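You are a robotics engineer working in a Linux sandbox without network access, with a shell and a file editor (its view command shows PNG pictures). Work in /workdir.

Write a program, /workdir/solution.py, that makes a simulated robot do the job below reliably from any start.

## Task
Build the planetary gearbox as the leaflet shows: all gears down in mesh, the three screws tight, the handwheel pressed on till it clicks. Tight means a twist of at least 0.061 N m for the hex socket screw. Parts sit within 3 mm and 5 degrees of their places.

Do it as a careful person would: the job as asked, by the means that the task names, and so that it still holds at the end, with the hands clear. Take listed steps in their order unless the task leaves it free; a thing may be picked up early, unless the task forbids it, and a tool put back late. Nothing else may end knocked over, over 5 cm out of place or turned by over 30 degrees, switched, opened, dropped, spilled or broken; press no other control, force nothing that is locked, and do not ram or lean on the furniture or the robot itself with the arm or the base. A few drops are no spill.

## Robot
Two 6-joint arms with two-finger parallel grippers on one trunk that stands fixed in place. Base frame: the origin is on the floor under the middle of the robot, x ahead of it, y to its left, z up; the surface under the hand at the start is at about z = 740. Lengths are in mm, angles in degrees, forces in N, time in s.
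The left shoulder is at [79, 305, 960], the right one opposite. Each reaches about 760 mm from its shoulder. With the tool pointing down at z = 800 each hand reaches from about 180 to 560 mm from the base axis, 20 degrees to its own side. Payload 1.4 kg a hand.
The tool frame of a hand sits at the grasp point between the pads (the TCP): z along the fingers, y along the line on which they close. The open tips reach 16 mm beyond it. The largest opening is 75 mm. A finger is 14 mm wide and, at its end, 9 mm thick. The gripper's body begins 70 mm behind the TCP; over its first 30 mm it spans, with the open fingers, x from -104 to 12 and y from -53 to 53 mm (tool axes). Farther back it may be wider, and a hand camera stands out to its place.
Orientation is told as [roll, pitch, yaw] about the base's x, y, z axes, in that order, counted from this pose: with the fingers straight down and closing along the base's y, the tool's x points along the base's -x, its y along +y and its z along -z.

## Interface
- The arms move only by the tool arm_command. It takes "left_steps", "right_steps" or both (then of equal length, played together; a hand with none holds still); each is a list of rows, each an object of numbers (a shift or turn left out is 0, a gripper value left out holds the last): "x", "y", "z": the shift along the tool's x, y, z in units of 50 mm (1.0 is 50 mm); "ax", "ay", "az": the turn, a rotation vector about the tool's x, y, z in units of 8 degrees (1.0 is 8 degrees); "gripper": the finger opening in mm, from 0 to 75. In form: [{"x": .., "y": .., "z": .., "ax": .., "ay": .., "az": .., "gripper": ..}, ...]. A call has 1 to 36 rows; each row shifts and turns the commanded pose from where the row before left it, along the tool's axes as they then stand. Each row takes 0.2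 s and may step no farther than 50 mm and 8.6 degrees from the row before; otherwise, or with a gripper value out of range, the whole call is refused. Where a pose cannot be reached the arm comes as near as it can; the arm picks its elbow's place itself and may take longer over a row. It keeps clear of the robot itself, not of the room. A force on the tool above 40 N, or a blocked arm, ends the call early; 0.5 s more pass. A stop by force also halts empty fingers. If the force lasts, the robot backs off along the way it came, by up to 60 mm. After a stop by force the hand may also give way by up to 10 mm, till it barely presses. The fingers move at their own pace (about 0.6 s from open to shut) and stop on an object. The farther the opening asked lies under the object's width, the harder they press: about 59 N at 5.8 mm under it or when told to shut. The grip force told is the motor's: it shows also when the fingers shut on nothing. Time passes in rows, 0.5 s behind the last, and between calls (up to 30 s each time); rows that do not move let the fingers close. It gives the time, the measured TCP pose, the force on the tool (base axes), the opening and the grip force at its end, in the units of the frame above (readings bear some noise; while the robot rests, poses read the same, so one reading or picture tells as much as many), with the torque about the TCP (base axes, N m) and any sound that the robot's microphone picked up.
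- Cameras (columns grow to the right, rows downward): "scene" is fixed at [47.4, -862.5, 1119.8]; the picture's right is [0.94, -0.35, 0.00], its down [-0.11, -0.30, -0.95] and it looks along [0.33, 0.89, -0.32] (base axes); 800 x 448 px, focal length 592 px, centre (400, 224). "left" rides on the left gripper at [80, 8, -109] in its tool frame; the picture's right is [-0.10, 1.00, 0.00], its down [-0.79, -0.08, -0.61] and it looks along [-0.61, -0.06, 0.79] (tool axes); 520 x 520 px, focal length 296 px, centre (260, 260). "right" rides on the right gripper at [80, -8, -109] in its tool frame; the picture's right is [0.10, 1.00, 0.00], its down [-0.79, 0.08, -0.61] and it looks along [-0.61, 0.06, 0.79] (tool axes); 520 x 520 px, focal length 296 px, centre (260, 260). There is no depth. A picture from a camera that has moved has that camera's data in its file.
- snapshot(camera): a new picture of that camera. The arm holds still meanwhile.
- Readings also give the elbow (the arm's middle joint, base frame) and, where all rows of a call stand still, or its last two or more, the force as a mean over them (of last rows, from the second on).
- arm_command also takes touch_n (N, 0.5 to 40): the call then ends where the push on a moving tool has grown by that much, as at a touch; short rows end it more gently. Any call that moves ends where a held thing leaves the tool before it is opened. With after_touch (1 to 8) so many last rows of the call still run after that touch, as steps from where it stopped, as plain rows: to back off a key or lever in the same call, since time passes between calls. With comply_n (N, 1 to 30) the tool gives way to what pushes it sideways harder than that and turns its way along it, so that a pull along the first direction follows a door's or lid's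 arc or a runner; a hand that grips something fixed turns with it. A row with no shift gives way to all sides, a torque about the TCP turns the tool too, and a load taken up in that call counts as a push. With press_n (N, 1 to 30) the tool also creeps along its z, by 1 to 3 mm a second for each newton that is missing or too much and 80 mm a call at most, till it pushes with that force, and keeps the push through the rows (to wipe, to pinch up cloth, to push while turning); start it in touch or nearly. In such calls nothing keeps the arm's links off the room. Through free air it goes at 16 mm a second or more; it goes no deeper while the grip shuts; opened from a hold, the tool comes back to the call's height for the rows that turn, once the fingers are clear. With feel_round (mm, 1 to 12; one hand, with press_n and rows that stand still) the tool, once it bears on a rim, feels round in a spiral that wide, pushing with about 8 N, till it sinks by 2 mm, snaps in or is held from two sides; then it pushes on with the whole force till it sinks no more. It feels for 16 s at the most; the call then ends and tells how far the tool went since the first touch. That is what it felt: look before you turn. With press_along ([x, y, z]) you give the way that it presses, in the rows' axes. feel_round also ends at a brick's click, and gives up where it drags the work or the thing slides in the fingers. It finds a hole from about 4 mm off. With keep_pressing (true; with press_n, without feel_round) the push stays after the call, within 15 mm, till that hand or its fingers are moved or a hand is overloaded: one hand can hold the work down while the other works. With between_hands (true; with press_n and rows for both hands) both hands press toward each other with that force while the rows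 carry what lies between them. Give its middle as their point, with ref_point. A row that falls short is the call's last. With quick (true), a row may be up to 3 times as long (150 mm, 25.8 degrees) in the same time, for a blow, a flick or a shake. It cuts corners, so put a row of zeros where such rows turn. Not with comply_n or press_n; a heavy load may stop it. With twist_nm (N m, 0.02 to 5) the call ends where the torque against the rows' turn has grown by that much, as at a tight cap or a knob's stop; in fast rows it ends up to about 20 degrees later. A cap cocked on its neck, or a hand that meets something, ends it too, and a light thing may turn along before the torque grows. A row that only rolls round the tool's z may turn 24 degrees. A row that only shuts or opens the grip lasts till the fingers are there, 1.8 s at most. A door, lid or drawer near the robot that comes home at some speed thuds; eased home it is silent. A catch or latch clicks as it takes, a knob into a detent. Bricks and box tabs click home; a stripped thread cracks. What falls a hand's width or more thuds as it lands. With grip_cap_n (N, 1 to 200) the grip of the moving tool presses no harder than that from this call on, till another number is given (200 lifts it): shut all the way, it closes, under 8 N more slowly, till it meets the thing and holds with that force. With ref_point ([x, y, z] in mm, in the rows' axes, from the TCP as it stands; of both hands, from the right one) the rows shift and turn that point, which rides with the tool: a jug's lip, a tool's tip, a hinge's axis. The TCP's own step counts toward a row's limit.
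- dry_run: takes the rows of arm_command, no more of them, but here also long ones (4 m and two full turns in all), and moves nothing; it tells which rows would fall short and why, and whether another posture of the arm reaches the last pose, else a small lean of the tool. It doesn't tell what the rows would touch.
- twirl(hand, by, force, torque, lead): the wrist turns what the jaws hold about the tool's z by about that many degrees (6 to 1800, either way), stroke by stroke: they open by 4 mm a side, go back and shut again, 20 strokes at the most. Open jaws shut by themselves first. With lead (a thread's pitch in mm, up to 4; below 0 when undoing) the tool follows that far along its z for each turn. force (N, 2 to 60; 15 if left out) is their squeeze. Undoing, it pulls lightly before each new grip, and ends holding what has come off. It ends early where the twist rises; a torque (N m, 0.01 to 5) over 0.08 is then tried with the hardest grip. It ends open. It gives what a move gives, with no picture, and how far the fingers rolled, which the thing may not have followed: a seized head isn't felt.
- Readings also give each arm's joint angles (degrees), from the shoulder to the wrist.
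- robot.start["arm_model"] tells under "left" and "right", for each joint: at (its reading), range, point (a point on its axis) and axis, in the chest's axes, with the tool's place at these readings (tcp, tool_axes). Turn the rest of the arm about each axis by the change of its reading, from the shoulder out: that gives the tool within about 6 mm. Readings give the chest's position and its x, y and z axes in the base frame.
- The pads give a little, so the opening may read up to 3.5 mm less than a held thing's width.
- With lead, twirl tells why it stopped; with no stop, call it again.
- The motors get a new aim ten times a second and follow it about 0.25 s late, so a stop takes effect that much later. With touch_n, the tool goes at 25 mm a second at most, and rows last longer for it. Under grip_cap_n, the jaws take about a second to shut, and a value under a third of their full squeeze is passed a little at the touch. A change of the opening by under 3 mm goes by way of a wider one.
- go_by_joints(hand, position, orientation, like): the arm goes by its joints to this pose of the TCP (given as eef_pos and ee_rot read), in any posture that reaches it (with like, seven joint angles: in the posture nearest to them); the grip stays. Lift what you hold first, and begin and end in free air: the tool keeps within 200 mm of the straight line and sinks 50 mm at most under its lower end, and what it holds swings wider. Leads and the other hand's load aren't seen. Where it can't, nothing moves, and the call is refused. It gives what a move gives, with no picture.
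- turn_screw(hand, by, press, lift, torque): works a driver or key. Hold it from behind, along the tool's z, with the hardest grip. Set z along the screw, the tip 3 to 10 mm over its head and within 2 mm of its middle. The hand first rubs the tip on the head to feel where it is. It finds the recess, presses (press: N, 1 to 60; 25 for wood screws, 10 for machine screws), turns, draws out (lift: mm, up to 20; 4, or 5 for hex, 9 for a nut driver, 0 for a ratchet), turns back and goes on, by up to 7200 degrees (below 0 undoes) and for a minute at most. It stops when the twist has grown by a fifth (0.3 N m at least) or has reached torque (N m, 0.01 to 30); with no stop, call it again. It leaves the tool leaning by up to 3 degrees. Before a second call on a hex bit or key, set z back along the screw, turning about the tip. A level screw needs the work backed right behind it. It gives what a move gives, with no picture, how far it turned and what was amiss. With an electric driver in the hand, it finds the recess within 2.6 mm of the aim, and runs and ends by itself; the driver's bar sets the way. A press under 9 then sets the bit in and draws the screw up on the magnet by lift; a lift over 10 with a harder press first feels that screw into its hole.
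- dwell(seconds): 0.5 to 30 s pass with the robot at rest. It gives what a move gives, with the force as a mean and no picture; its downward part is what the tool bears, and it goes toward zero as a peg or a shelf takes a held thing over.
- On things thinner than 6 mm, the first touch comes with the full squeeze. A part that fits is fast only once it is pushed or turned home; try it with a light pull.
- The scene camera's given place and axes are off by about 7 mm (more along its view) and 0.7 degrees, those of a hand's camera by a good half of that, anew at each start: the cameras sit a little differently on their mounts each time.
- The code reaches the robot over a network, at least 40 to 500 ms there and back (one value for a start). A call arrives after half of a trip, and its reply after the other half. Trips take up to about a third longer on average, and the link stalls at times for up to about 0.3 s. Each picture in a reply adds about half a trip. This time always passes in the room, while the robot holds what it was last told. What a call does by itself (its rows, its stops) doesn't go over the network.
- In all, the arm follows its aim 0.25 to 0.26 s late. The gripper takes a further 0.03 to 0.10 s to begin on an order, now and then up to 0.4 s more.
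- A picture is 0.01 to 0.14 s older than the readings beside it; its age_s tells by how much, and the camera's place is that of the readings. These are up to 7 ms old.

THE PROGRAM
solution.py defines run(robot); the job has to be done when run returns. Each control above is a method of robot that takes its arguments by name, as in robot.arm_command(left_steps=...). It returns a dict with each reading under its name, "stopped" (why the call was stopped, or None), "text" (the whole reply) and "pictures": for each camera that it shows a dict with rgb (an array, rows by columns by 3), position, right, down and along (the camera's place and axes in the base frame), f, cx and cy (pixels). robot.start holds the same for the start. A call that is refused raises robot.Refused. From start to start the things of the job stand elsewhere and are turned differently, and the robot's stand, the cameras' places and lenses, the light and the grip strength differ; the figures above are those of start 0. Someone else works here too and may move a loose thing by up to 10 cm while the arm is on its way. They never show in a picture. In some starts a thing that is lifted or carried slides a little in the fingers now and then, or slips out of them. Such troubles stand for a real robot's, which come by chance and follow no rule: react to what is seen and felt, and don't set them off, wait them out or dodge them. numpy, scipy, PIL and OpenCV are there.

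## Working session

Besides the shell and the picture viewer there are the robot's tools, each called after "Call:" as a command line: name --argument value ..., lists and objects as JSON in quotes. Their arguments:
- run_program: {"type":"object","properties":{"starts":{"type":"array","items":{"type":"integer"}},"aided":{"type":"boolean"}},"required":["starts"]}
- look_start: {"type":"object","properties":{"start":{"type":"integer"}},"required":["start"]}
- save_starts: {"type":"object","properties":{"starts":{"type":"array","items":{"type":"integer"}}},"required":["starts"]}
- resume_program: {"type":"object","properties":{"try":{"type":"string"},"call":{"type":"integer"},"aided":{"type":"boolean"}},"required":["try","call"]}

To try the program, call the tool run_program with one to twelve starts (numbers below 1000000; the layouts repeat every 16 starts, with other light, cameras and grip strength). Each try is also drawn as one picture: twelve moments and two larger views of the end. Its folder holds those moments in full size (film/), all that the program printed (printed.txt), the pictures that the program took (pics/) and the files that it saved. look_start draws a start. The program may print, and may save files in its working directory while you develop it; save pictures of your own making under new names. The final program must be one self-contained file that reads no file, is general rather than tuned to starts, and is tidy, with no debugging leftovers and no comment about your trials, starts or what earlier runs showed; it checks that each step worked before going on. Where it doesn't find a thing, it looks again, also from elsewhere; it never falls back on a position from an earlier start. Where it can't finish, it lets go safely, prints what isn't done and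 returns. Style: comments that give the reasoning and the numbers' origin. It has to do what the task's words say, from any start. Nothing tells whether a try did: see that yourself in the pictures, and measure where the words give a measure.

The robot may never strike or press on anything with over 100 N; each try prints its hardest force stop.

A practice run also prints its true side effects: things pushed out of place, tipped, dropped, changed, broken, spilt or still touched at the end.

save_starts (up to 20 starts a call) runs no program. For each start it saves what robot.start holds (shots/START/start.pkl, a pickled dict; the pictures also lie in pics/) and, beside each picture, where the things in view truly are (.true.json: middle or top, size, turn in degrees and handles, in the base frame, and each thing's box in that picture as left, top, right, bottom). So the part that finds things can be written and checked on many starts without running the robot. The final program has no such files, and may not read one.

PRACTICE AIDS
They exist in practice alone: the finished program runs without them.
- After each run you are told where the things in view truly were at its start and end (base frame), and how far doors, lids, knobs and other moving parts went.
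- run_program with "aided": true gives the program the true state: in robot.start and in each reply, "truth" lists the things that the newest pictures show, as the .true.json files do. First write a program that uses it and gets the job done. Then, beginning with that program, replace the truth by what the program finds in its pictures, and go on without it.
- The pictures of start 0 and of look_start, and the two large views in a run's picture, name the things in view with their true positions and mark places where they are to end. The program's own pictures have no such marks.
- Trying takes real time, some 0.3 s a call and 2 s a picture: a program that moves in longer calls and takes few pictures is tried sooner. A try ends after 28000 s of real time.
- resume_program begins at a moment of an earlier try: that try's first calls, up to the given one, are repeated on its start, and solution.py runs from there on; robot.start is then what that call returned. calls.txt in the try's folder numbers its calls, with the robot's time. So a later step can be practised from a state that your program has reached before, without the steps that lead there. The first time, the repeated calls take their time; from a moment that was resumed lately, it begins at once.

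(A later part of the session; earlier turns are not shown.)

```bash
cd /workdir; cat src/30_parts.py
```

```text
# ---------------------------------------------------------------- the parts
# Sizes were measured in close pictures. A part's own frame lies in the middle of its underside;
# its x goes through a tooth (through a gap of the ring, along an arm of the keeper).

def disc(radius, x=0.0, y=0.0):
    return circle(radius, 0, 40)[:, :2] + [x, y]


def box(x0, x1, y0, y1):
    return np.array([[x0, y0], [x1, y0], [x1, y1], [x0, y1]], float)


def toothed(count, flank):
    """Outline of a gear; flank lists (radius, half width) from a tooth's foot to its tip."""
    radii, widths = np.array(flank, float).T
    angles = np.degrees(widths / radii)
    angles = np.concatenate([-angles, angles[::-1]]) + np.arange(count)[:, None] * 360.0 / count
    return polar(np.concatenate([radii, radii[::-1]]), angles)[..., :2].reshape(-1, 2)


def three_arms(length, half_width, hub):
    end = polar(half_width, np.arange(-90, 91, 45.0))[:, :2] + [length - half_width, 0]
    root = np.degrees(np.arcsin(half_width / hub))
    arm = np.vstack([end, polar(hub, np.linspace(root, 120 - root, 3))[:, :2]])
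    return np.vstack([arm @ rz(angle)[:2, :2].T for angle in POST_ANGLES])


def channels(rgb, sigma=0.6):
    return np.moveaxis(blur(rgb, sigma) + 6, -1, 0)


def blue(rgb):
    r, g, b = channels(rgb)
    return np.maximum(b - 0.7 * r - 0.5 * g, 0)


def yellow(rgb):
    r, g, b = channels(rgb)
    return np.maximum(np.minimum(g, 1.8 * r - g) - 1.2 * b, 0) * ramp(g / r, 0.64, 0.74) * ramp(b / g, 0.6, 0.46)


def orange(rgb):
    r, g, b = channels(rgb)
    return np.maximum(r - 0.9 * g - 0.6 * b, 0) * ramp(g / r, 0.8, 0.7) * ramp(b / g, 0.9, 0.75)


def red(rgb):
    r, g, b = channels(rgb)
    return np.maximum(r - 1.2 * g, 0) * ramp(r / g, 1.25, 1.45) * ramp(b / g, 0.65, 0.8)


def white(rgb):
    r, g, b = channels(rgb)
    return np.maximum(np.minimum(r, 3 * b - 2 * r), 0)


def bright(rgb):
    return np.log(channels(rgb, 0.4).mean(0) / 6)


def dark(rgb):
    """How much darker a spot is than what lies round it."""
    r = channels(rgb, 0.4)[0]
    return 1 - r / cv2.morphologyEx(blur(r, 1.0), cv2.MORPH_CLOSE, np.ones((25, 25), np.uint8))


@lru_cache(maxsize=None)
def evened(tint):
    """A tint against its strongest value nearby, which takes out the fingers' shadows."""
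    def even(rgb):
        image = tint(rgb).astype(np.float32)
        return image / (blur(cv2.dilate(image, np.ones((9, 9), np.uint8)), 2.2) + 6)
    return tint if tint in (bright, dark) else even


class Kind:
    """A kind of part: a stack of prisms (bottom, top, outlines, shade of the side, shade of the top)."""

    def __init__(self, name, count, tint, layers, period=0.0, margin=3.0, fine=0.25):
        self.name, self.count, self.tint, self.layers = name, count, tint, layers
        self.period = period            # the turn after which it looks the same; 0 if it is round
        self.margin, self.fine = margin, fine
        self.height = max(layer[1] for layer in layers)
        self.middle = (self.height + min(layer[0] for layer in layers)) / 2
        self.radius = max(np.linalg.norm(np.vstack(layer[2]), axis=1).max() for layer in layers)

    def hull(self, pose, grown=0.0):
        rims = [circle(np.linalg.norm(np.vstack(outlines), axis=1).max() + grown, z, 16)
                for bottom, top, outlines, _, _ in self.layers for z in (0 if bottom == top else bottom, top)]
        return pose.at(np.vstack(rims))

    def solids(self, pose, grown=0.0):
        """Convex solids that together cover the part; the ring and the keeper leave room to look past them."""
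        if self.radius < 30:
            return [self.hull(pose, grown)]
        if self.period < 120:
            pieces = [np.vstack([polar(r, a + np.array([0, 10, 20])) for r in (46 - grown, 57.5 + grown)])
                      for a in range(0, 360, 20)]
        else:
            arm = np.column_stack([box(-5, 54 + grown, -10 - grown, 10 + grown), np.zeros(4)])
            pieces = [arm @ rz(angle).T for angle in POST_ANGLES]
        return [pose.at(np.vstack([piece, piece + UP * self.height])) for piece in pieces]

    def draw(self, eye, yaw, half, step):
        """The part's tops, its sides and its surroundings, as a camera at eye casts them on the plane at mid-height."""
        size = 2 * round(half / step) + 1
        canvas = np.zeros((2 * size, 2 * size, 3), np.uint8)
        slope = flat(eye) / max(eye[2] - self.height, 1.0)
        for bottom, top, outlines, side, face in self.layers:
            outlines = [points @ rz(yaw)[:2, :2].T for points in outlines]
            for z in np.linspace(bottom, top, 1 + int(np.ceil((top - bottom) * slope / max(step, 0.5)))):
                grow = (eye[2] - self.height / 2) / (eye[2] - z)
                cast = [np.rint((((points - eye[:2]) * grow + eye[:2]) * 2 / step + size - 0.5) * 16).astype(np.int32)
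                        for points in outlines]
                cv2.fillPoly(canvas, cast, (int(250 * face), 0, 1) if z == top else (0, int(250 * side), 1), shift=4)
        shades = cv2.resize(canvas[..., :2].astype(np.float32) / 250, (size, size), interpolation=cv2.INTER_AREA)
        support = cv2.distanceTransform(1 - canvas[::2, ::2, 2], cv2.DIST_L2, 3) <= self.margin / step
        return shades, support.astype(np.float32)

    def match(self, view, image, mask, pose, reach, step, yaws, gain=1.0):
        """The best of the poses near this one, by correlation over what is not hidden.

        How bright the sides are against the tops depends on the light: gain is the factor on the
        sides' shade, and the result tells in .gain which one would have fitted best.
        """
        eye = pose.inverse().at(view.camera.p)
        plane = pose @ Pose([0, 0, self.height / 2])
        half = self.radius + self.margin + 1 + self.height / 2 * min(flat(eye) / max(eye[2] - self.height, 1), 3)
        wide = (round(half / step) + round(reach / step) + 1) * step
        patch = view.from_above(image, plane, wide, step)
        seen = (view.from_above(mask, plane, wide, step) > 0.99).astype(np.float32)
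        patch = patch * seen / max(float((patch * seen).max()), 1e-6)

        def total(a, b):
            return cv2.matchTemplate(a, b, cv2.TM_CCORR)
        results = []
        for yaw in yaws:
            faces, support = self.draw(eye, yaw, half, step)
            faces = blur(faces, 0.9 / view.scale(pose.p) / step)
            shades = (faces[..., 0] + gain * faces[..., 1]) * support
            n, both = total(seen, support) + 1e-3, total(patch, shades)
            found, wanted = total(patch, support), total(seen, shades)
            spread = (total(patch * patch, support) - found ** 2 / n) * (total(seen, shades ** 2) - wanted ** 2 / n)
            share = wanted / shades.sum()
            scores = (both - found * wanted / n) / np.sqrt(np.maximum(spread, 0) + (0.004 * n) ** 2) * (share > 0.2)
            column, row, score = peak(scores)
            results.append((score, column, row, share[round(row), round(column)], yaw, faces, support))
        best = int(np.argmax([result[0] for result in results]))
        score, column, row, share, yaw, faces, support = results[best]
        if 0 < best < len(yaws) - 1:
            a, c = results[best - 1][0], results[best + 1][0]
            yaw += (yaws[1] - yaws[0]) * 0.5 * (a - c) / min(a - 2 * score + c, -1e-9)
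        window = np.s_[round(row):round(row) + len(support), round(column):round(column) + len(support)]
        used = seen[window] * support > 0
        tops, sides, _ = np.linalg.lstsq(np.column_stack([faces[used], support[used]]), patch[window][used], rcond=None)[0]
        middle = (len(scores) - 1) / 2
        pose = pose @ Pose([(column - middle) * step, (row - middle) * step, 0], rz(yaw))
        pose.score, pose.share, pose.gain = score, float(share), float(np.clip(sides / max(tops, 1e-3), 0.3, 2.2))
        return pose

    def fit(self, view, pose, reach=6.0, hidden=(), any_yaw=True, coarse=False):
        """The part's pose in a view, sought in the plane of the given one; with .score and visible .share."""
        image, mask = view.tinted(evened(self.tint)), view.free_of(hidden).astype(np.float32)
        step = max(0.8 / view.scale(pose.p), self.radius / 60, reach / 60)
        count = int(np.ceil(np.radians(self.period) * self.radius / max(2 * step, 1.2))) if any_yaw else 0
        count = min(count, 20)
        yaws = np.arange(count) * self.period / count if count > 1 else [0.0]
        pose = self.match(view, image, mask, pose, reach, step, yaws)
        if coarse:
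            return pose
        notch = self.period / count if count > 1 else min(self.period / 6, 3.0)
        for spread in (notch, 0, notch / 2):
            pose = self.match(view, image, mask, pose, max(2 * step, 1.0), self.fine,
                              [-spread, 0, spread] if spread else [0.0], pose.gain)
        return pose


def gear(count, flank, end, height, side, more=(), taper=2.5):
    """The layers of a gear. Its teeth taper toward both faces, from this flank to that at the end."""
    between = (np.array(flank) + end) / 2
    levels = (0, taper / 2, taper, height / 2, height - taper, height - taper / 2, height)
    return [(bottom, top, [*map(disc, more[:1] if top <= height / 2 else more[-1:]), toothed(count, shape)], side, 1)
            for bottom, top, shape in zip(levels, levels[1:], (end, between, flank, flank, between, end))]


PLANET = Kind("planet", 3, blue, gear(18, [(15.1, 1.9), (18, 1.55), (19.2, 0.6)], [(15.1, 1.15), (16.6, 0.45), (18.2, 0.25)],
                                      14, 0.5, (11, 7), 3.3), period=20)
SUN = Kind("sun gear", 1, yellow, gear(12, [(9.4, 1.5), (12, 1.35), (13.6, 0.65)], [(9.4, 1.2), (11.4, 0.6), (12.9, 0.3)], 14, 0.9)
           + [(14, 26, [disc(4.8)], 0.9, 1), (26, 38, [disc(4)], 0.9, 1)], period=30)
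RING = Kind("ring gear", 1, orange, gear(48, [(46.4, 2.3), (48, 1.75), (50.5, 0.85)], [(47.1, 2.7), (48.6, 2.4), (50.5, 1.2)],
                                         15, 0.5, (57,)), period=7.5, fine=0.4)
KEEPER = Kind("keeper", 1, white, [
    (0, 8, [three_arms(54, 8, 13.5), disc(5.4)] + [disc(2.75, *polar(30, a)[:2]) for a in POST_ANGLES], 0.5, 1)],
    period=120, fine=0.3)
HANDWHEEL = Kind("handwheel", 1, red, [(0, 13, [disc(16.5)], 0.7, 1), (13, 16, [disc(15.5)], 0.7, 1)])
# A bearing's steel mirrors its surroundings; the dark seal between its rings is what shows steadily.
BEARING = Kind("bearing", 3, bright, [(7, 7, [disc(11), disc(4.2)], 1, 1), (6.6, 6.6, [disc(9.25), disc(6)], 0.2, 0.2)],
               margin=0, fine=0.2)
SCREW = Kind("screw", 3, dark, [(0, 0.7, [disc(1.6)], 1, 1), (0.7, 1.4, [disc(2.1)], 1, 1), (1.4, 10, [disc(2.5)], 1, 1),
                                (10, 14.5, [disc(4.1)], 1, 1), (14.5, 15, [disc(3.7)], 1, 1)], fine=0.2)
# A screw that has fallen over rests on its head's edge and its tip, which points along x and 11.5 degrees down.
LYING = Kind("lying screw", 0, dark, [
    (max(z - half, 0), z + half, [box(x0, x1, -width, width)], 1, 1)
    for x0, x1, z, radius in ((-7.1, -2.4, 4.6, 4.2), (-2.4, 2, 3.7, 2.5), (2, 6.2, 2.85, 2.5), (6.2, 7.5, 2.3, 1.9))
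    for half, width in radius * np.array([[0.97, 0.35], [0.72, 0.72], [0.35, 0.97]])], period=360, fine=0.2)
STOOD_UP = Pose([7.5, 0, 2.2], ry(-78.5))       # the frame of the standing screw in that of the lying one
PARTS = (BEARING, SUN, PLANET, RING, KEEPER, SCREW, HANDWHEEL)

# The board that carries the bearings and the key's holder; its frame lies on the bench under the key.
BOARD_SIDES = (-57, 39, -33, 176)
BOARD_TOP, PEG_SHOULDER, PEG_TOP, HOLDER_TOP, HANDLE_BOTTOM, HANDLE_TOP = 12.0, 18.0, 23.0, 60.0, 108.0, 135.0
PEGS = [(15.0, 55.0 + 46 * k) for k in range(3)]
HANDLE = Kind("key", 1, red, [(0, HANDLE_TOP - HANDLE_BOTTOM, [box(-36, 36, -10, 10)], 0.7, 1)], period=180, fine=1.0)
BOARD = Kind("board", 1, dark, [
    (0, BOARD_TOP, [box(*BOARD_SIDES)], 1, 0),
    (BOARD_TOP, BOARD_TOP, [disc(2.8, -31, 75 + 38 * k) for k in range(3)], 1, 1),
    (BOARD_TOP, PEG_SHOULDER, [disc(6, *peg) for peg in PEGS], 0.8, 0.8),
    (PEG_SHOULDER, PEG_TOP, [disc(3.5, *peg) for peg in PEGS], 0.8, 0.8),
    (BOARD_TOP, HOLDER_TOP, [disc(10.5)], 0.7, 0.7)], period=360, fine=1.0)


WOOD = np.array([155.0, 135.0, 96.0])       # the bench's colour, as a mean over many cameras and lights


def wood(rgb):
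    r, g, b = channels(rgb, 1.0)
    return (b < 0.86 * g) & (b > 0.42 * g) & (g > 0.72 * r) & (g < r)


def wood_gains(views):
    """The factors on a camera's channels that give the bench its usual colour."""
    pixels = np.vstack([view.rgb[view.tinted(wood) * view.free > 0] for view in views] + [[WOOD]])
    return (WOOD / np.median(pixels, 0)).astype(np.float32)


def wood_level(view):
    """How bright the bench is in this picture."""
    return float(np.median(np.append(view.rgb[..., 0][view.tinted(wood) > 0], 150)))


def blobs(mask):
    """Middle, area and longest extent (pixels) of each patch in a mask."""
    _, _, stats, middles = cv2.connectedComponentsWithStats(mask.astype(np.uint8))
    return zip(middles[1:], stats[1:, 4], stats[1:, 2:4].max(1))


def hunches(view, kind, z):
    """Places where a patch of the right colour and size suggests a part that stands at height z."""
    image = view.tinted(kind.tint) * view.free
    if kind is BEARING:
        r, _, b = channels(view.rgb)
        steel = ((b > 0.8 * r) & (r > 60)).astype(np.uint8)
        mask = cv2.morphologyEx(steel, cv2.MORPH_CLOSE, np.ones((5, 5))) * view.free
    elif kind is SCREW:
        mask = (image > 0.55) & (view.tinted(white) < 60)
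    elif kind is KEEPER:
        mask = image > 0.7 * wood_level(view)
    else:
        mask = image > 12
    for middle, area, extent in blobs(mask):
        place = view.locate(middle, z + kind.height / 2)
        size = view.scale(place) * np.hypot(2 * kind.radius, kind.height)
        if 0.4 * size < extent < 1.7 * size and area > 0.03 * size ** 2 and flat(place - view.camera.p) < 620:
            yield Pose([place[0], place[1], z])


def grain(rgb):
    r = channels(rgb, 0.7)[0]
    return np.abs(r / blur(r, 2.0) - 1)


def surroundings(view, kind, pose):
    """The pixels round a part that show wood, and their share of all that lies round it."""
    around = pose.at(np.vstack([circle(kind.radius + gap, 0) for gap in (6, 12)]))
    pixels = view.project(around[view.shows(around, view.free_of([kind.hull(pose, 2)]))])
    wooden = pixels[sample(view.tinted(wood), pixels) > 0.5]
    return wooden, len(wooden) / max(len(pixels), 9)


def sightings(view, kind, z):
    """The parts of one kind that a view shows, roughly, if they stand at height z."""
    if kind not in view.sighted:
        view.sighted[kind] = []
        for guess in hunches(view, kind, z):
            if kind is HANDLE or surroundings(view, kind, guess)[1] > 0.4:      # the leaflet's drawings are on white
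                pose = kind.fit(view, guess, 0.8 * kind.radius + 2, coarse=True)
                if pose.score > (0.52 if kind is SCREW else 0.6) and pose.share > 0.45:     # a screw may be lying
                    weight = (pose.score - 0.5) * pose.share * min(view.scale(pose.p), 1.0)
                    view.sighted[kind].append((view.project(pose.at([0, 0, kind.middle])), pose, weight))
    found = []
    for pixel, first, weight in view.sighted[kind]:         # the calibration may have changed since
        pose = Pose(view.locate(pixel, z + kind.middle) - UP * kind.middle, first.R)
        pose.view, pose.share, pose.weight = view, first.share, weight
        found.append(pose)
    return found


def agree(poses, within):
    """Merge sightings of the same thing; those that most pictures bear out come first."""
    groups = []
    for pose in sorted(poses, key=lambda pose: -pose.weight):
        group = next((group for group in groups if flat(group[0].p - pose.p) < within), None)
        if group is None:
            groups.append([pose])
        else:
            group.append(pose)
    merged = []
    for group in groups:
        weights = np.array([pose.weight for pose in group])
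        pose = Pose(np.average([pose.p for pose in group], 0, weights ** 2), group[0].R)
        pose.weight, pose.group = weights.sum(), group
        merged.append(pose)
    return sorted(merged, key=lambda pose: -pose.weight)


def judge_screw(views, place, hidden, believed=SCREW):
    """Whether a dark spot is more like a standing or a lying screw in all the nearest views: kind and pose."""
    views = [view for view in views if view.shows(SCREW.hull(place), view.free_of(hidden)).mean() > 0.4]
    views = sorted(views, key=lambda view: -view.scale(place.p))[:6]

    def trial(kind, yaw):
        fits = [kind.fit(view, Pose(place.p, rz(yaw)), 7, hidden, any_yaw=False, coarse=True) for view in views]
        shares = [fit.share ** 2 for fit in fits] + [0.03]
        pose = Pose(np.average([fit.p for fit in fits] + [place.p], 0, shares), rz(yaw))
        pose.score = np.average([fit.score for fit in fits] + [0], weights=shares) - 0.04 * (kind is not believed)
        return kind, pose
    options = [trial(LYING, yaw) for yaw in range(0, 360, 24)]
    best = max(options, key=lambda option: option[1].score)[1]
    options += [trial(LYING, best.yaw + step) for step in (-12, -6, 6, 12)] + [trial(SCREW, 0)]
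    kind, pose = max(options, key=lambda option: option[1].score)
    # Knots look much like screws, but are less black; so do slots in the plywood of other kits, but it has no grain.
    core = pose.at(circle(2, kind.middle, 8))
    black = np.median([np.nan_to_num(sample(view.tinted(dark), view.project(core))).max() for view in views] or [0])
    grainy = np.median(np.hstack([sample(view.tinted(grain), surroundings(view, kind, pose)[0]) for view in views] + [0]))
    pose.weight = 0.01 + ramp(pose.score, 0.6, 0.95) ** 2 * ramp(black, 0.35, 0.6) * ramp(grainy, 0.003, 0.015)
    note("   judged", kind.name, pose.p, pose.yaw, pose.score, max(o[1].score for o in options if o[0] is not kind), grainy * 100, black, len(views))
    return kind, pose
```

```bash
cd /workdir; for s in 132 133 136 140 6 22 38 54; do echo $s $(stat -c '%y' runs/029_start$s/log.txt | cut -c12-19) $(stat -c '%y' runs/029_start$s/solution.py | cut -c12-19) $(tail -1 runs/029_start$s/calls.txt | cut -c1-80); done; ls -la runs/029_start133; free -m; df -h /workdir | tail -1
```

```text
132 22:24:53 21:11:47 894 2113.4 s arm_command
133 21:14:11 21:12:09
136 21:37:18 21:11:45
140 22:28:09 21:12:08 958 2309.6 s arm_command
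6 22:04:16 21:11:46 616 1562.3 s arm_command
22 22:05:45 21:11:48 625 1521.9 s arm_command
38 21:14:10 21:12:06
54 21:38:19 21:12:08
total 3756
drwxr-xr-x  4 agent agent    4096 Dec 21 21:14 .
drwxr-xr-x 80 agent agent    4096 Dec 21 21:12 ..
drwxr-xr-x  2 agent agent    4096 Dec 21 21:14 .link
-rw-r--r--  1 agent agent    1253 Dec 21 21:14 log.txt
drwxr-xr-x  2 agent agent    4096 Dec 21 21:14 pics
-rw-r--r--  1 agent agent       0 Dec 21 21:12 printed.txt
-rw-r--r--  1 agent agent  124387 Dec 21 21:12 solution.py
-rw-r--r--  1 agent agent 3698235 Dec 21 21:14 survey.pkl
               total        used        free      shared  buff/cache   available
Mem:            3987         268        3819          13          45        3718
Swap:              0           0           0
/dev/vda        252G  5.0G   77G   7% /tail: cannot open 'runs/029_start133/calls.txt' for reading: No such file or directory
tail: cannot open 'runs/029_start136/calls.txt' for reading: No such file or directory
tail: cannot open 'runs/029_start38/calls.txt' for reading: No such file or directory
tail: cannot open 'runs/029_start54/calls.txt' for reading: No such file or directory
```

```bash
cd /workdir; cat src/20_view.py
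```

```text
# ---------------------------------------------------------------- pictures

def camera_mount(side):
    """The hand camera in the tool frame as the description gives it (axes: right, down, along)."""
    axes = np.array([[0.0975 * side, 0.9952, 0.0], [-0.787, 0.077 * side, -0.612], [-0.6092, 0.0597 * side, 0.7908]])
    return Pose([80.0, -8.0 * side, -109.0], Rotation.from_matrix(axes.T).as_matrix())


# A finger's outline as its camera sees it: x, distance from the pad's face, z (measured in pictures).
FINGER_OUTLINE = np.array([[-20.61, 0.15, -1.23], [-4.64, 0.0, 15.72], [5.51, 0.09, 16.0],
                           [6.07, 2.66, 16.86], [6.18, 7.56, -10.99], [6.49, 10.21, -18.13]])
FINGER_ROOT = np.array([[7.0, 25.0, -53.0], [7.0, 0.0, -66.0], [-100.0, 0.0, -66.0], [-62.0, 0.0, -38.0]])
BODY_EDGE = np.array([[9.0, -66.0, -54.0], [9.0, 66.0, -54.0], [25.0, 50.0, -125.0], [25.0, -50.0, -125.0]])


def blur(image, sigma):
    return cv2.GaussianBlur(image, (0, 0), sigma)


def ramp(value, low, high):
    """0 at low, 1 at high, straight in between."""
    return np.clip((value - low) / (high - low), 0, 1)


def sample(image, pixels):
    return map_coordinates(image, [pixels[..., 1], pixels[..., 0]], order=1, mode="constant", cval=np.nan)


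def edge_search(image, pixels, normals, reach):
    """The steepest rise in brightness along each normal: where it is, and how steep."""
    steps = np.arange(-reach - 1, reach + 1.01, 0.5)
    profile = sample(image, pixels[:, None] + normals[:, None] * steps[:, None])
    rise = profile[:, 2:] - profile[:, :-2]
    outside = np.isnan(rise).any(1)
    rise, steps = np.nan_to_num(rise), steps[1:-1]
    best = np.clip(np.argmax(rise, 1), 1, len(steps) - 2)
    a, b, c = (rise[np.arange(len(best)), best + k] for k in (-1, 0, 1))
    offset = steps[best] + 0.5 * np.clip(0.5 * (a - c) / np.minimum(a - 2 * b + c, -1e-6), -1, 1)
    return pixels + normals * offset[:, None], np.where(outside, 0, b)


def peak(scores):
    """Column, row (with fractions) and height of the highest score."""
    row, column = np.unravel_index(np.argmax(scores[1:-1, 1:-1]), scores[1:-1, 1:-1].shape)
    row, column = row + 1, column + 1

    def vertex(a, b, c):
        return float(np.clip(0.5 * (a - c) / min(a - 2 * b + c, -1e-9), -1, 1))
    return (column + vertex(*scores[row, column - 1:column + 2]),
            row + vertex(*scores[row - 1:row + 2, column]), float(scores[row, column]))


class View:
    """A hand camera's picture. Its pose comes from the joint readings and the hand's calibration."""

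    def __init__(self, hand, picture):
        self.hand = hand
        self.rgb = picture["rgb"] * hand.gains
        self.size = np.array(self.rgb.shape[1::-1])
        self.focal = picture["f"]
        self.centre = np.array([picture["cx"], picture["cy"]]) - 0.5        # pixel centres count from 0
        axes = Rotation.from_matrix(np.array([picture[key] for key in ("right", "down", "along")]).T)
        told = Pose(picture["position"], axes.as_matrix())
        q = inverse(told @ camera_mount(hand.side).inverse(), hand.side)       # it has more digits than the readings
        self.q = hand.q if q is None else q - [hand.play, 0, 0, 0, 0, 0]
        self.opening = hand.opening
        self.tints, self.sighted = {}, {}
        self.update()

    def balance(self, gains):
        self.rgb, self.tints = self.rgb * gains, {}

    def tinted(self, tint):
        if tint not in self.tints:
            self.tints[tint] = tint(self.rgb).astype(np.float32)
        return self.tints[tint]

    def update(self):
        """Take over the hand's present calibration."""
        self.tool = self.hand.true_pose(self.q)
        self.camera = self.tool @ self.hand.mount
        self.free = np.ones(self.rgb.shape[:2], np.uint8)
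        self.blank(self.free, self.tool.at(BODY_EDGE))
        for sign in (1, -1):
            finger = (np.vstack([FINGER_OUTLINE, FINGER_ROOT]) + [0, self.opening / 2, 0]) * [1, sign, 1]
            self.blank(self.free, self.tool.at(finger[:6]))
            self.blank(self.free, self.tool.at(finger[[0, 4, 5, 6, 7, 8, 9]]))
        self.free = cv2.erode(self.free, np.ones((5, 5), np.uint8))

    def project(self, points, camera=None):
        camera = camera or self.camera
        local = (np.asarray(points, float) - camera.p) @ camera.R
        return local[..., :2] / np.maximum(local[..., 2:], 1.0) * self.focal + self.centre

    def locate(self, pixels, z):
        """Where the rays through these pixels meet the level plane at height z."""
        offsets = (np.asarray(pixels, float) - self.centre) / self.focal
        rays = np.concatenate([offsets, np.ones_like(offsets[..., :1])], -1) @ self.camera.R.T
        return self.camera.p + rays * ((z - self.camera.p[2]) / np.minimum(rays[..., 2:], -1e-3))

    def scale(self, point):
        """Pixels per mm at a point."""
        return self.focal / max((point - self.camera.p) @ self.camera.R[:, 2], 1.0)

    def grazes(self, point):
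        """Whether the camera looks at a place so flatly (under 22 degrees) that it cannot tell how far away it is."""
        return self.camera.p[2] - point[2] < 0.4 * flat(point - self.camera.p)

    def blank(self, mask, points):
        """Clear the mask behind the convex hull of the points."""
        pixels = np.clip(self.project(points), -4000, 4000)
        cv2.fillConvexPoly(mask, cv2.convexHull(np.rint(pixels).astype(np.int32)), 0)

    def free_of(self, solids):
        """The part of the picture that neither the gripper nor one of these convex solids hides."""
        mask = self.free.copy()
        for points in solids:
            self.blank(mask, points)
        return mask

    def shows(self, points, mask=None):
        mask = self.free if mask is None else mask
        return np.nan_to_num(sample(mask.astype(np.float32), self.project(np.atleast_2d(points)))) > 0.99

    def from_above(self, image, pose, half, step):
        """The picture as it falls on the x-y plane of a pose; columns go along x, rows along y."""
        ticks = np.arange(-round(half / step), round(half / step) + 1) * step
        x, y = np.meshgrid(ticks, ticks)
        pixels = self.project(pose.at(np.dstack([x, y, 0 * x]))).astype(np.float32)
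        return cv2.remap(image, pixels[..., 0], pixels[..., 1], cv2.INTER_LINEAR)

    def find_pattern(self, image, pose, pattern, reach, step):
        """Best place, within reach of a pose and in its plane, for a pattern sampled at this step."""
        patch = self.from_above(image, pose, len(pattern) // 2 * step + reach, step)
        scores = cv2.matchTemplate(patch, pattern, cv2.TM_CCOEFF_NORMED)
        column, row, score = peak(np.nan_to_num(scores))
        middle = (len(scores) - 1) / 2
        return pose.at([(column - middle) * step, (row - middle) * step, 0]), score


def ring_pattern(levels, half, step, soft=0.5):
    """Concentric rings: levels is a list of (outer radius, brightness), from the inside out."""
    ticks = np.arange(-round(half / step), round(half / step) + 1) * step
    radius = np.hypot(*np.meshgrid(ticks, ticks))
    pattern = np.full(radius.shape, float(levels[0][1]))
    for (edge, inner), (_, outer) in zip(levels, levels[1:]):
        pattern += (outer - inner) * ramp(radius, edge - soft / 2, edge + soft / 2)
    return pattern.astype(np.float32)


# ---------------------------------------------------------------- the base
# Measured in pictures: a disc of 132 x 10 mm with a bevelled edge, three hollow posts 30 mm from
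# its middle that end 28 mm above the bench. The base's own frame lies on the bench, x through a post.
DISC_RADIUS, DISC_TOP, POST_CIRCLE, POST_TOP = 66.0, 10.0, 30.0, 28.0
POST_ANGLES = (0.0, 120.0, 240.0)
DISC_RIMS = np.vstack([circle(65.9, 0, 120), circle(65.9, 9.2, 120), circle(65.1, DISC_TOP, 120)])
POST_PATTERN = ring_pattern([(2.1, 0.3), (3.4, 1), (99, 0)], 4.35, 0.15)


def outline(view, pose, points):
    """The points on the outline of a convex part, their pixels, and the outward normals there."""
    pixels = view.project(pose.at(points))
    order = cv2.convexHull(pixels.astype(np.float32), returnPoints=False)[:, 0]
    pixels = pixels[order]
    along = np.roll(pixels, -1, 0) - pixels
    along /= np.maximum(np.linalg.norm(along, axis=1, keepdims=True), 1e-9)
    along += np.roll(along, 1, 0)
    normals = along[:, ::-1] * [1, -1] / np.maximum(np.linalg.norm(along, axis=1, keepdims=True), 1e-9)
    return points[order], pixels, normals * np.sign(np.sum(normals * (pixels - pixels.mean(0))))


def post_tops(view, base, mask):
    """The bright rings on top of the posts that show: (point on the base, pixel) each."""
    grey = view.rgb[..., :2].mean(2)
    found = []
    for angle in POST_ANGLES:
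        top = polar(POST_CIRCLE, angle, POST_TOP - 0.6)         # the light catches their bevels
        if view.shows(base.at(top + circle(4.0, 0, 8)), mask).all():
            place, score = view.find_pattern(grey, base @ Pose(top), POST_PATTERN, 2.1, 0.15)
            if score > 0.45:
                found.append((top, view.project(place)))
    return found


def base_yaw(view, base, mask):
    """The turn of the base at which bright rings lie where its posts should begin and end."""
    step, angles, along = 0.5, np.arange(0, 360.0, 0.5), 0
    for z, levels in ((POST_TOP, [(2.1, 0.3), (3.4, 1), (99, 0)]), (DISC_TOP, [(4, 0.5), (6, 1), (99, 0)])):
        patch = view.from_above(view.rgb[..., :2].mean(2), base @ Pose([0, 0, z]), 43, step)
        scores = cv2.matchTemplate(patch, ring_pattern(levels, levels[1][0] + 1.5, step), cv2.TM_CCOEFF_NORMED)
        rings = polar(POST_CIRCLE, angles, z)
        scores = sample(cv2.dilate(scores, np.ones((5, 5))), rings[:, :2] / step + (len(scores) - 1) / 2)
        along = along + scores * view.shows(base.at(rings), mask)
    return angles[np.argmax(blur(np.tile(along.reshape(3, -1).sum(0), 3)[None], 3)[0, 240:480])]


def fit_base(view, base, hidden=(), doubt=4.0, tilt_doubt=0.3, posts=True, find_yaw=False):
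    """The base's pose in this view, from its grey rim against the wood and from its posts.

    doubt is how far off (mm) the given pose may be. None when the picture does not bear it out.
    """
    mask = cv2.erode(view.free_of(hidden), np.ones((5, 5), np.uint8))
    reds = blur(view.rgb[..., 0] - 0.8 * view.rgb[..., 2], 0.6)         # wood stays redder even in shadow
    warmth = blur(view.rgb[..., 0] - view.rgb[..., 2], 1.2)
    reaches = [2, 2]
    while reaches[0] < doubt * view.scale(base.p):
        reaches.insert(0, reaches[0] * 1.6)
    guess, tops = base, []
    for count, reach in enumerate(reaches):
        points, pixels, normals = outline(view, base, DISC_RIMS)
        edges, rise = edge_search(warmth if reach > 4 else reds, pixels, normals, reach)
        # Only an edge with the base's grey inside and wood outside is its rim.
        cool, warm = (np.nan_to_num(sample(warmth, edges + k * normals)) for k in (-3, 3))
        good = view.shows(base.at(points), mask) & (rise > 0) & (warm > cool + 0.23 * np.abs(warm) + 3)
        if good.sum() < 20:
            return None
        good &= rise > 0.3 * np.median(rise[good])
        if posts and count == len(reaches) - 1:
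            if find_yaw:
                return fit_base(view, base @ Pose([0, 0, 0], rz(base_yaw(view, base, mask))), hidden, 2, tilt_doubt)
            tops = post_tops(view, base, mask)

        def misfit(x):
            pose = base.moved(x[:3], x[3:])
            rim = np.sum((view.project(pose.at(points[good])) - edges[good]) * normals[good], 1)
            marks = [2 * (view.project(pose.at(top)) - pixel) for top, pixel in tops]
            expected = [*pose.R[:2, 2] * 57.3 / tilt_doubt, (pose.p[2] - guess.p[2]) / doubt,
                        x[5] / (5 if tops else 0.01)]
            return np.concatenate([rim, *marks, np.array(expected) * reach / 4])

        def loss(squares):
            """Stray edges count little; what is expected of the pose always counts in full."""
            grown = 1 + np.where(np.arange(len(squares)) < len(squares) - 4, squares, 0)
            return np.array([np.where(grown > 1, np.log(grown), squares), 1 / grown, (grown > 1) * -1 / grown ** 2])
        fit = least_squares(misfit, np.zeros(6), loss=loss, f_scale=reach / 5)
        base = base.moved(fit.x[:3], fit.x[3:])
    close = np.abs(fit.fun[:good.sum()]) < 0.6
    if close.sum() < 20 or np.average(close, weights=rise[good]) < 0.55:        # edges in shadow are faint and stray
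        return None
    base.rim_points, base.posts_seen = int(close.sum()), len(tops)
    return base


def spot_base(view, near=None, reach=260, laden=False):
    """Middle of the grey disc in a view, and how well it stands out from the wood."""
    r, b = view.rgb[..., 0] + 8, view.rgb[..., 2] + 8
    inside = view.tinted(wood) == 0 if laden else (b > 0.82 * r) & (r < 1.1 * np.percentile(r, 75))
    signs = np.where(inside, 1.0, -1.0).astype(np.float32) * view.free
    if near is None:
        near = view.locate(view.centre - [0, 90], TABLE)
    plane, step = Pose([near[0], near[1], TABLE + DISC_TOP]), 3.0
    pattern = ring_pattern([(60, 1), (71, 0), (86, -1.5), (999, 0)], 87, step)
    scores = cv2.matchTemplate(view.from_above(signs, plane, 87 + reach, step), pattern, cv2.TM_CCORR)
    column, row, score = peak(scores / np.abs(pattern).sum())
    middle = (len(scores) - 1) / 2
    return plane.at([(column - middle) * step, (row - middle) * step, -DISC_TOP]), score


# ------------------------------------------------------------- calibration

def finger_points(opening):
    """Points along both fingers' outlines in the tool frame, and the outline's direction at each."""
    points, directions = [], []
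    for sign in (1, -1):
        corners = (FINGER_OUTLINE + [0, opening / 2, 0]) * [1, sign, 1]
        for start, end, count in zip(corners, corners[1:], (10, 6, 2, 10, 6)):
            shares = np.linspace(0.2, 0.8, count) if count > 2 else np.array([0.4, 0.6])
            points.append(start + shares[:, None] * (end - start))
            directions.append(np.tile(sign * (end - start), (count, 1)))
    return np.vstack(points), np.vstack(directions)


def finger_edges(views):
    """Where the open fingers' outlines lie in these views of one hand: points, pixels and normals.

    The fingers keep their place in the picture while the bench goes by, so the median picture shows
    them dark on an even ground.
    """
    view = views[0]
    image = blur(np.median([v.rgb[..., 0] for v in views], 0).astype(np.float32), 0.7)
    points, directions = finger_points(np.mean([v.opening for v in views]))
    mount = camera_mount(view.hand.side)
    along = view.project(points + 0.01 * directions, mount) - view.project(points, mount)
    normals = along[:, ::-1] * [1, -1] / np.linalg.norm(along, axis=1, keepdims=True)
    coarse = blur(np.log(image + 10), 2)
    ticks = np.arange(-14, 14.1, 2)                 # the mounts differ by up to about 10 mm
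    shifts = np.stack(np.meshgrid(ticks, ticks, ticks), -1).reshape(-1, 3)
    pixels = view.project(points - shifts[:, None], mount)
    contrast = np.mean(sample(coarse, pixels + 2.5 * normals) - sample(coarse, pixels - 2.5 * normals), 1)
    shift = shifts[np.nanargmax(contrast)]
    for reach in (5, 3, 2):
        edges, rise = edge_search(image, view.project(points - shift, mount), normals, reach)
        good = rise > 0.3 * np.median(rise)
        shift = least_squares(lambda x: np.sum((view.project(points - x, mount) - edges) * normals, 1)[good],
                              shift, loss="soft_l1", f_scale=0.3).x
    return points[good], edges[good], normals[good]


def calibrate(hands, base, marks=()):
    """Fit each arm's joint offsets and camera mount, and the base's place, to all that was seen.

    marks holds, for each part that several views show, a list of (view, point on the part).
    The expected spreads: joint readings 1.5 degrees, mounts 4 mm and 0.3 degrees (from the
    description); play in the joints leaves 1 mm and 0.2 degrees in each sighting.
    """
    spread = np.tile([1.5] * 6 + [4.0] * 3 + [0.3] * 3, len(hands))
    shown = [(k, view, point) for k, mark in enumerate(marks) for view, point in mark]
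    member = np.array([k for k, _, _ in shown], int)
    rays = np.array([view.camera.inverse().at(point) for _, view, point in shown]).reshape(-1, 3)
    heights = np.array([point[2] for _, _, point in shown])
    angles = np.array([view.q for _, view, _ in shown]).reshape(-1, 6)
    sides = np.array([view.hand.side for _, view, _ in shown])
    doubts = 1.0 + (np.linalg.norm(rays, axis=1) / 300) ** 3

    def cameras(hand, q):
        tools = forward(q + hand.offsets, hand.side)
        return tools.p + tools.R @ hand.mount.p, tools.R @ hand.mount.R

    def unpack(x):
        for k, hand in enumerate(hands):
            own = x[3 + 12 * k:15 + 12 * k]
            hand.offsets, hand.mount = own[:6], camera_mount(hand.side).moved(own[6:9], own[9:])
        return base.moved([x[0], x[1], 0], [0, 0, x[2]])

    def misfit(x):
        moved = unpack(x)
        errors, places = [x[:3] / 100, x[3:] / spread], np.zeros((len(shown), 2))
        for hand in hands:
            view, (points, edges, normals) = hand.fingers
            errors.append(np.sum((view.project(points, hand.mount) - edges) * normals, 1) / 0.5)
            if hand.sightings:
                eyes, axes = cameras(hand, np.array([q for q, _ in hand.sightings]))
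                offsets = np.array([seen.p for _, seen in hand.sightings])
                R = moved.R.T @ axes @ np.array([seen.R for _, seen in hand.sightings])
                turned = np.column_stack([R[:, :2, 2] * 57.3, wrap(heading(R[:, :, 0].T), 120)])
                weights = np.minimum(1.0, 200 / np.linalg.norm(offsets, axis=1, keepdims=True))
                errors += [(eyes + np.einsum("nij,nj->ni", axes, offsets) - moved.p) * weights, turned / 0.2 * weights]
            own = sides == hand.side
            eyes, axes = cameras(hand, angles[own])
            along = np.einsum("nij,nj->ni", axes, rays[own])
            places[own] = (eyes + along * ((heights[own] - eyes[:, 2]) / along[:, 2])[:, None])[:, :2]
        for column in places.T:
            means = np.bincount(member, column / doubts ** 2) / np.bincount(member, 1 / doubts ** 2)
            errors.append((column - means[member]) / doubts)
        return np.concatenate([error.ravel() for error in errors])
    fit = least_squares(misfit, np.zeros(3 + len(spread)), loss="soft_l1", f_scale=1.5, ftol=1e-5)
    return unpack(fit.x)
```

```bash
cd /workdir; grep -n -A12 "== lying screw \[339.4" runs/029_start22/log.txt | cut -c1-170; grep -A12 "== lying screw \[372.8" runs/029_start22/log.txt | cut -c1-170; cat dev/sn.py | head -40; cd dev; python3 sn.py 029_start22 60 5 3 12 13 14 15 16 17
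```

```text
114:== lying screw [339.4 -45.4 740.0] direct right 45 0.27 0.07 0.34 0.01 t 411.10
115- refind lying screw [0.1 0.8 0.0] 1.84 0.84 1.00 False
116-   # 13 find
117- touch [-0.9 -0.3 2.0] [0.2 0.4 -0.2] [0.1 -2.5 8.1] 9.68 1.63
118- refind lying screw [4.1 -8.7 0.0] 1.51 0.88 1.00 True
119-   # 14 find
120- at grasp [-2.5 -0.5 -0.5]
121- at grasp [-0.1 -0.1 0.6]
122- shut 0.00 39.60 [-0.6 -0.3 0.0]
123-!! trouble the lying screw is not in the fingers
124- spot [6.4 -0.5 -0.2] 0.86
125- base [1.4 0.1 -0.1] 0.00 [0.0 0.0] 72 0
126- keeper [-0.2 -0.0 26.5] -0.15 0.93 1.00
== lying screw [372.8 548.6 740.0] direct left 45 0.11 0.06 0.55 0.10 t 927.20
 refind lying screw [-3.4 15.9 0.0] 3.44 0.78 1.00 False
   # 40 find
 touch [9.2 10.9 7.6] [3.4 -2.2 0.8] [-1.3 -0.7 5.6] 9.88 0
 refind lying screw [-6.9 13.4 0.0] 4.50 0.66 0.75 True
   # 41 find
 touch [8.9 10.7 7.7] [3.4 -2.0 0.8] [-0.3 -2.7 10.6] 9.88 0
 refind lying screw [4.4 -12.4 0.0] 0.95 0.66 1.00 True
   # 42 find
 at grasp [-20.9 4.9 -0.5]
 at grasp [-4.2 3.7 7.6]
 at grasp [-1.8 0.3 7.3]
 shut 0.10 39.10 [-8.6 -4.3 -1.3]
from off import *
K={k.name:k for k in (*PARTS,LYING)}
def snaps(run):
    out=[];f=open(f'/workdir/runs/{run}/snaps.pkl','rb')
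    while 1:
        try: out.append(pickle.load(f))
        except EOFError: return out
def sview(d):
    H={n:Hand(FR(R0),n) for n in('left','right')};return mkview(H,d)
def crop(d,w=130,S=300,draw=True,at=None):
    v=sview(d);pose=Pose(*d['pose']) if d['pose'] else None;k=K.get(d['kind'])
    c=v.project(at if at is not None else pose.at([0,0,k.height/2]) if pose else v.tool.at([0,0,30]))
    M=np.array([[-S/w,0,S/2+c[0]*S/w],[0,-S/w,S/2+c[1]*S/w]]);im=cv2.warpAffine(u8(v.rgb),M,(S,S),flags=cv2.INTER_CUBIC)
    if pose and draw:
        for b,t,O,_,_ in k.layers:
            for o in O:
                p=v.project(pose.at(np.column_stack([o,0*o[:,0]+t])))@M[:,:2].T+M[:,2]
                for x,y in p[::max(1,len(p)//20) if len(p)<60 else 1]: cv2.circle(im,(int(round(x)),int(round(y))),0,(0,255,0),2 if len(p)<60 else 1)
    return im
if __name__=='__main__':
    D=snaps(sys.argv[1]);w=int(sys.argv[2]);S=int(sys.argv[3]);ims=[]
    idx=[i for a in sys.argv[5:] for i in (range(int(a.split('-')[0]),int(a.split('-')[-1])+1))]
    for i in idx:
        if i>=len(D): continue
        im=crop(D[i],w,S);cv2.putText(im,f"{i} {D[i]['tag']}",(3,14),0,.5,(0,255,255),1);ims.append(im)
    show(ims,int(sys.argv[4]))
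```

View /workdir/view/a.png

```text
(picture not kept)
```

```bash
cd /workdir/dev; python3 sn.py 029_start22 130 380 3 13 14 15 16 17 40
```

```text
(no output)
```

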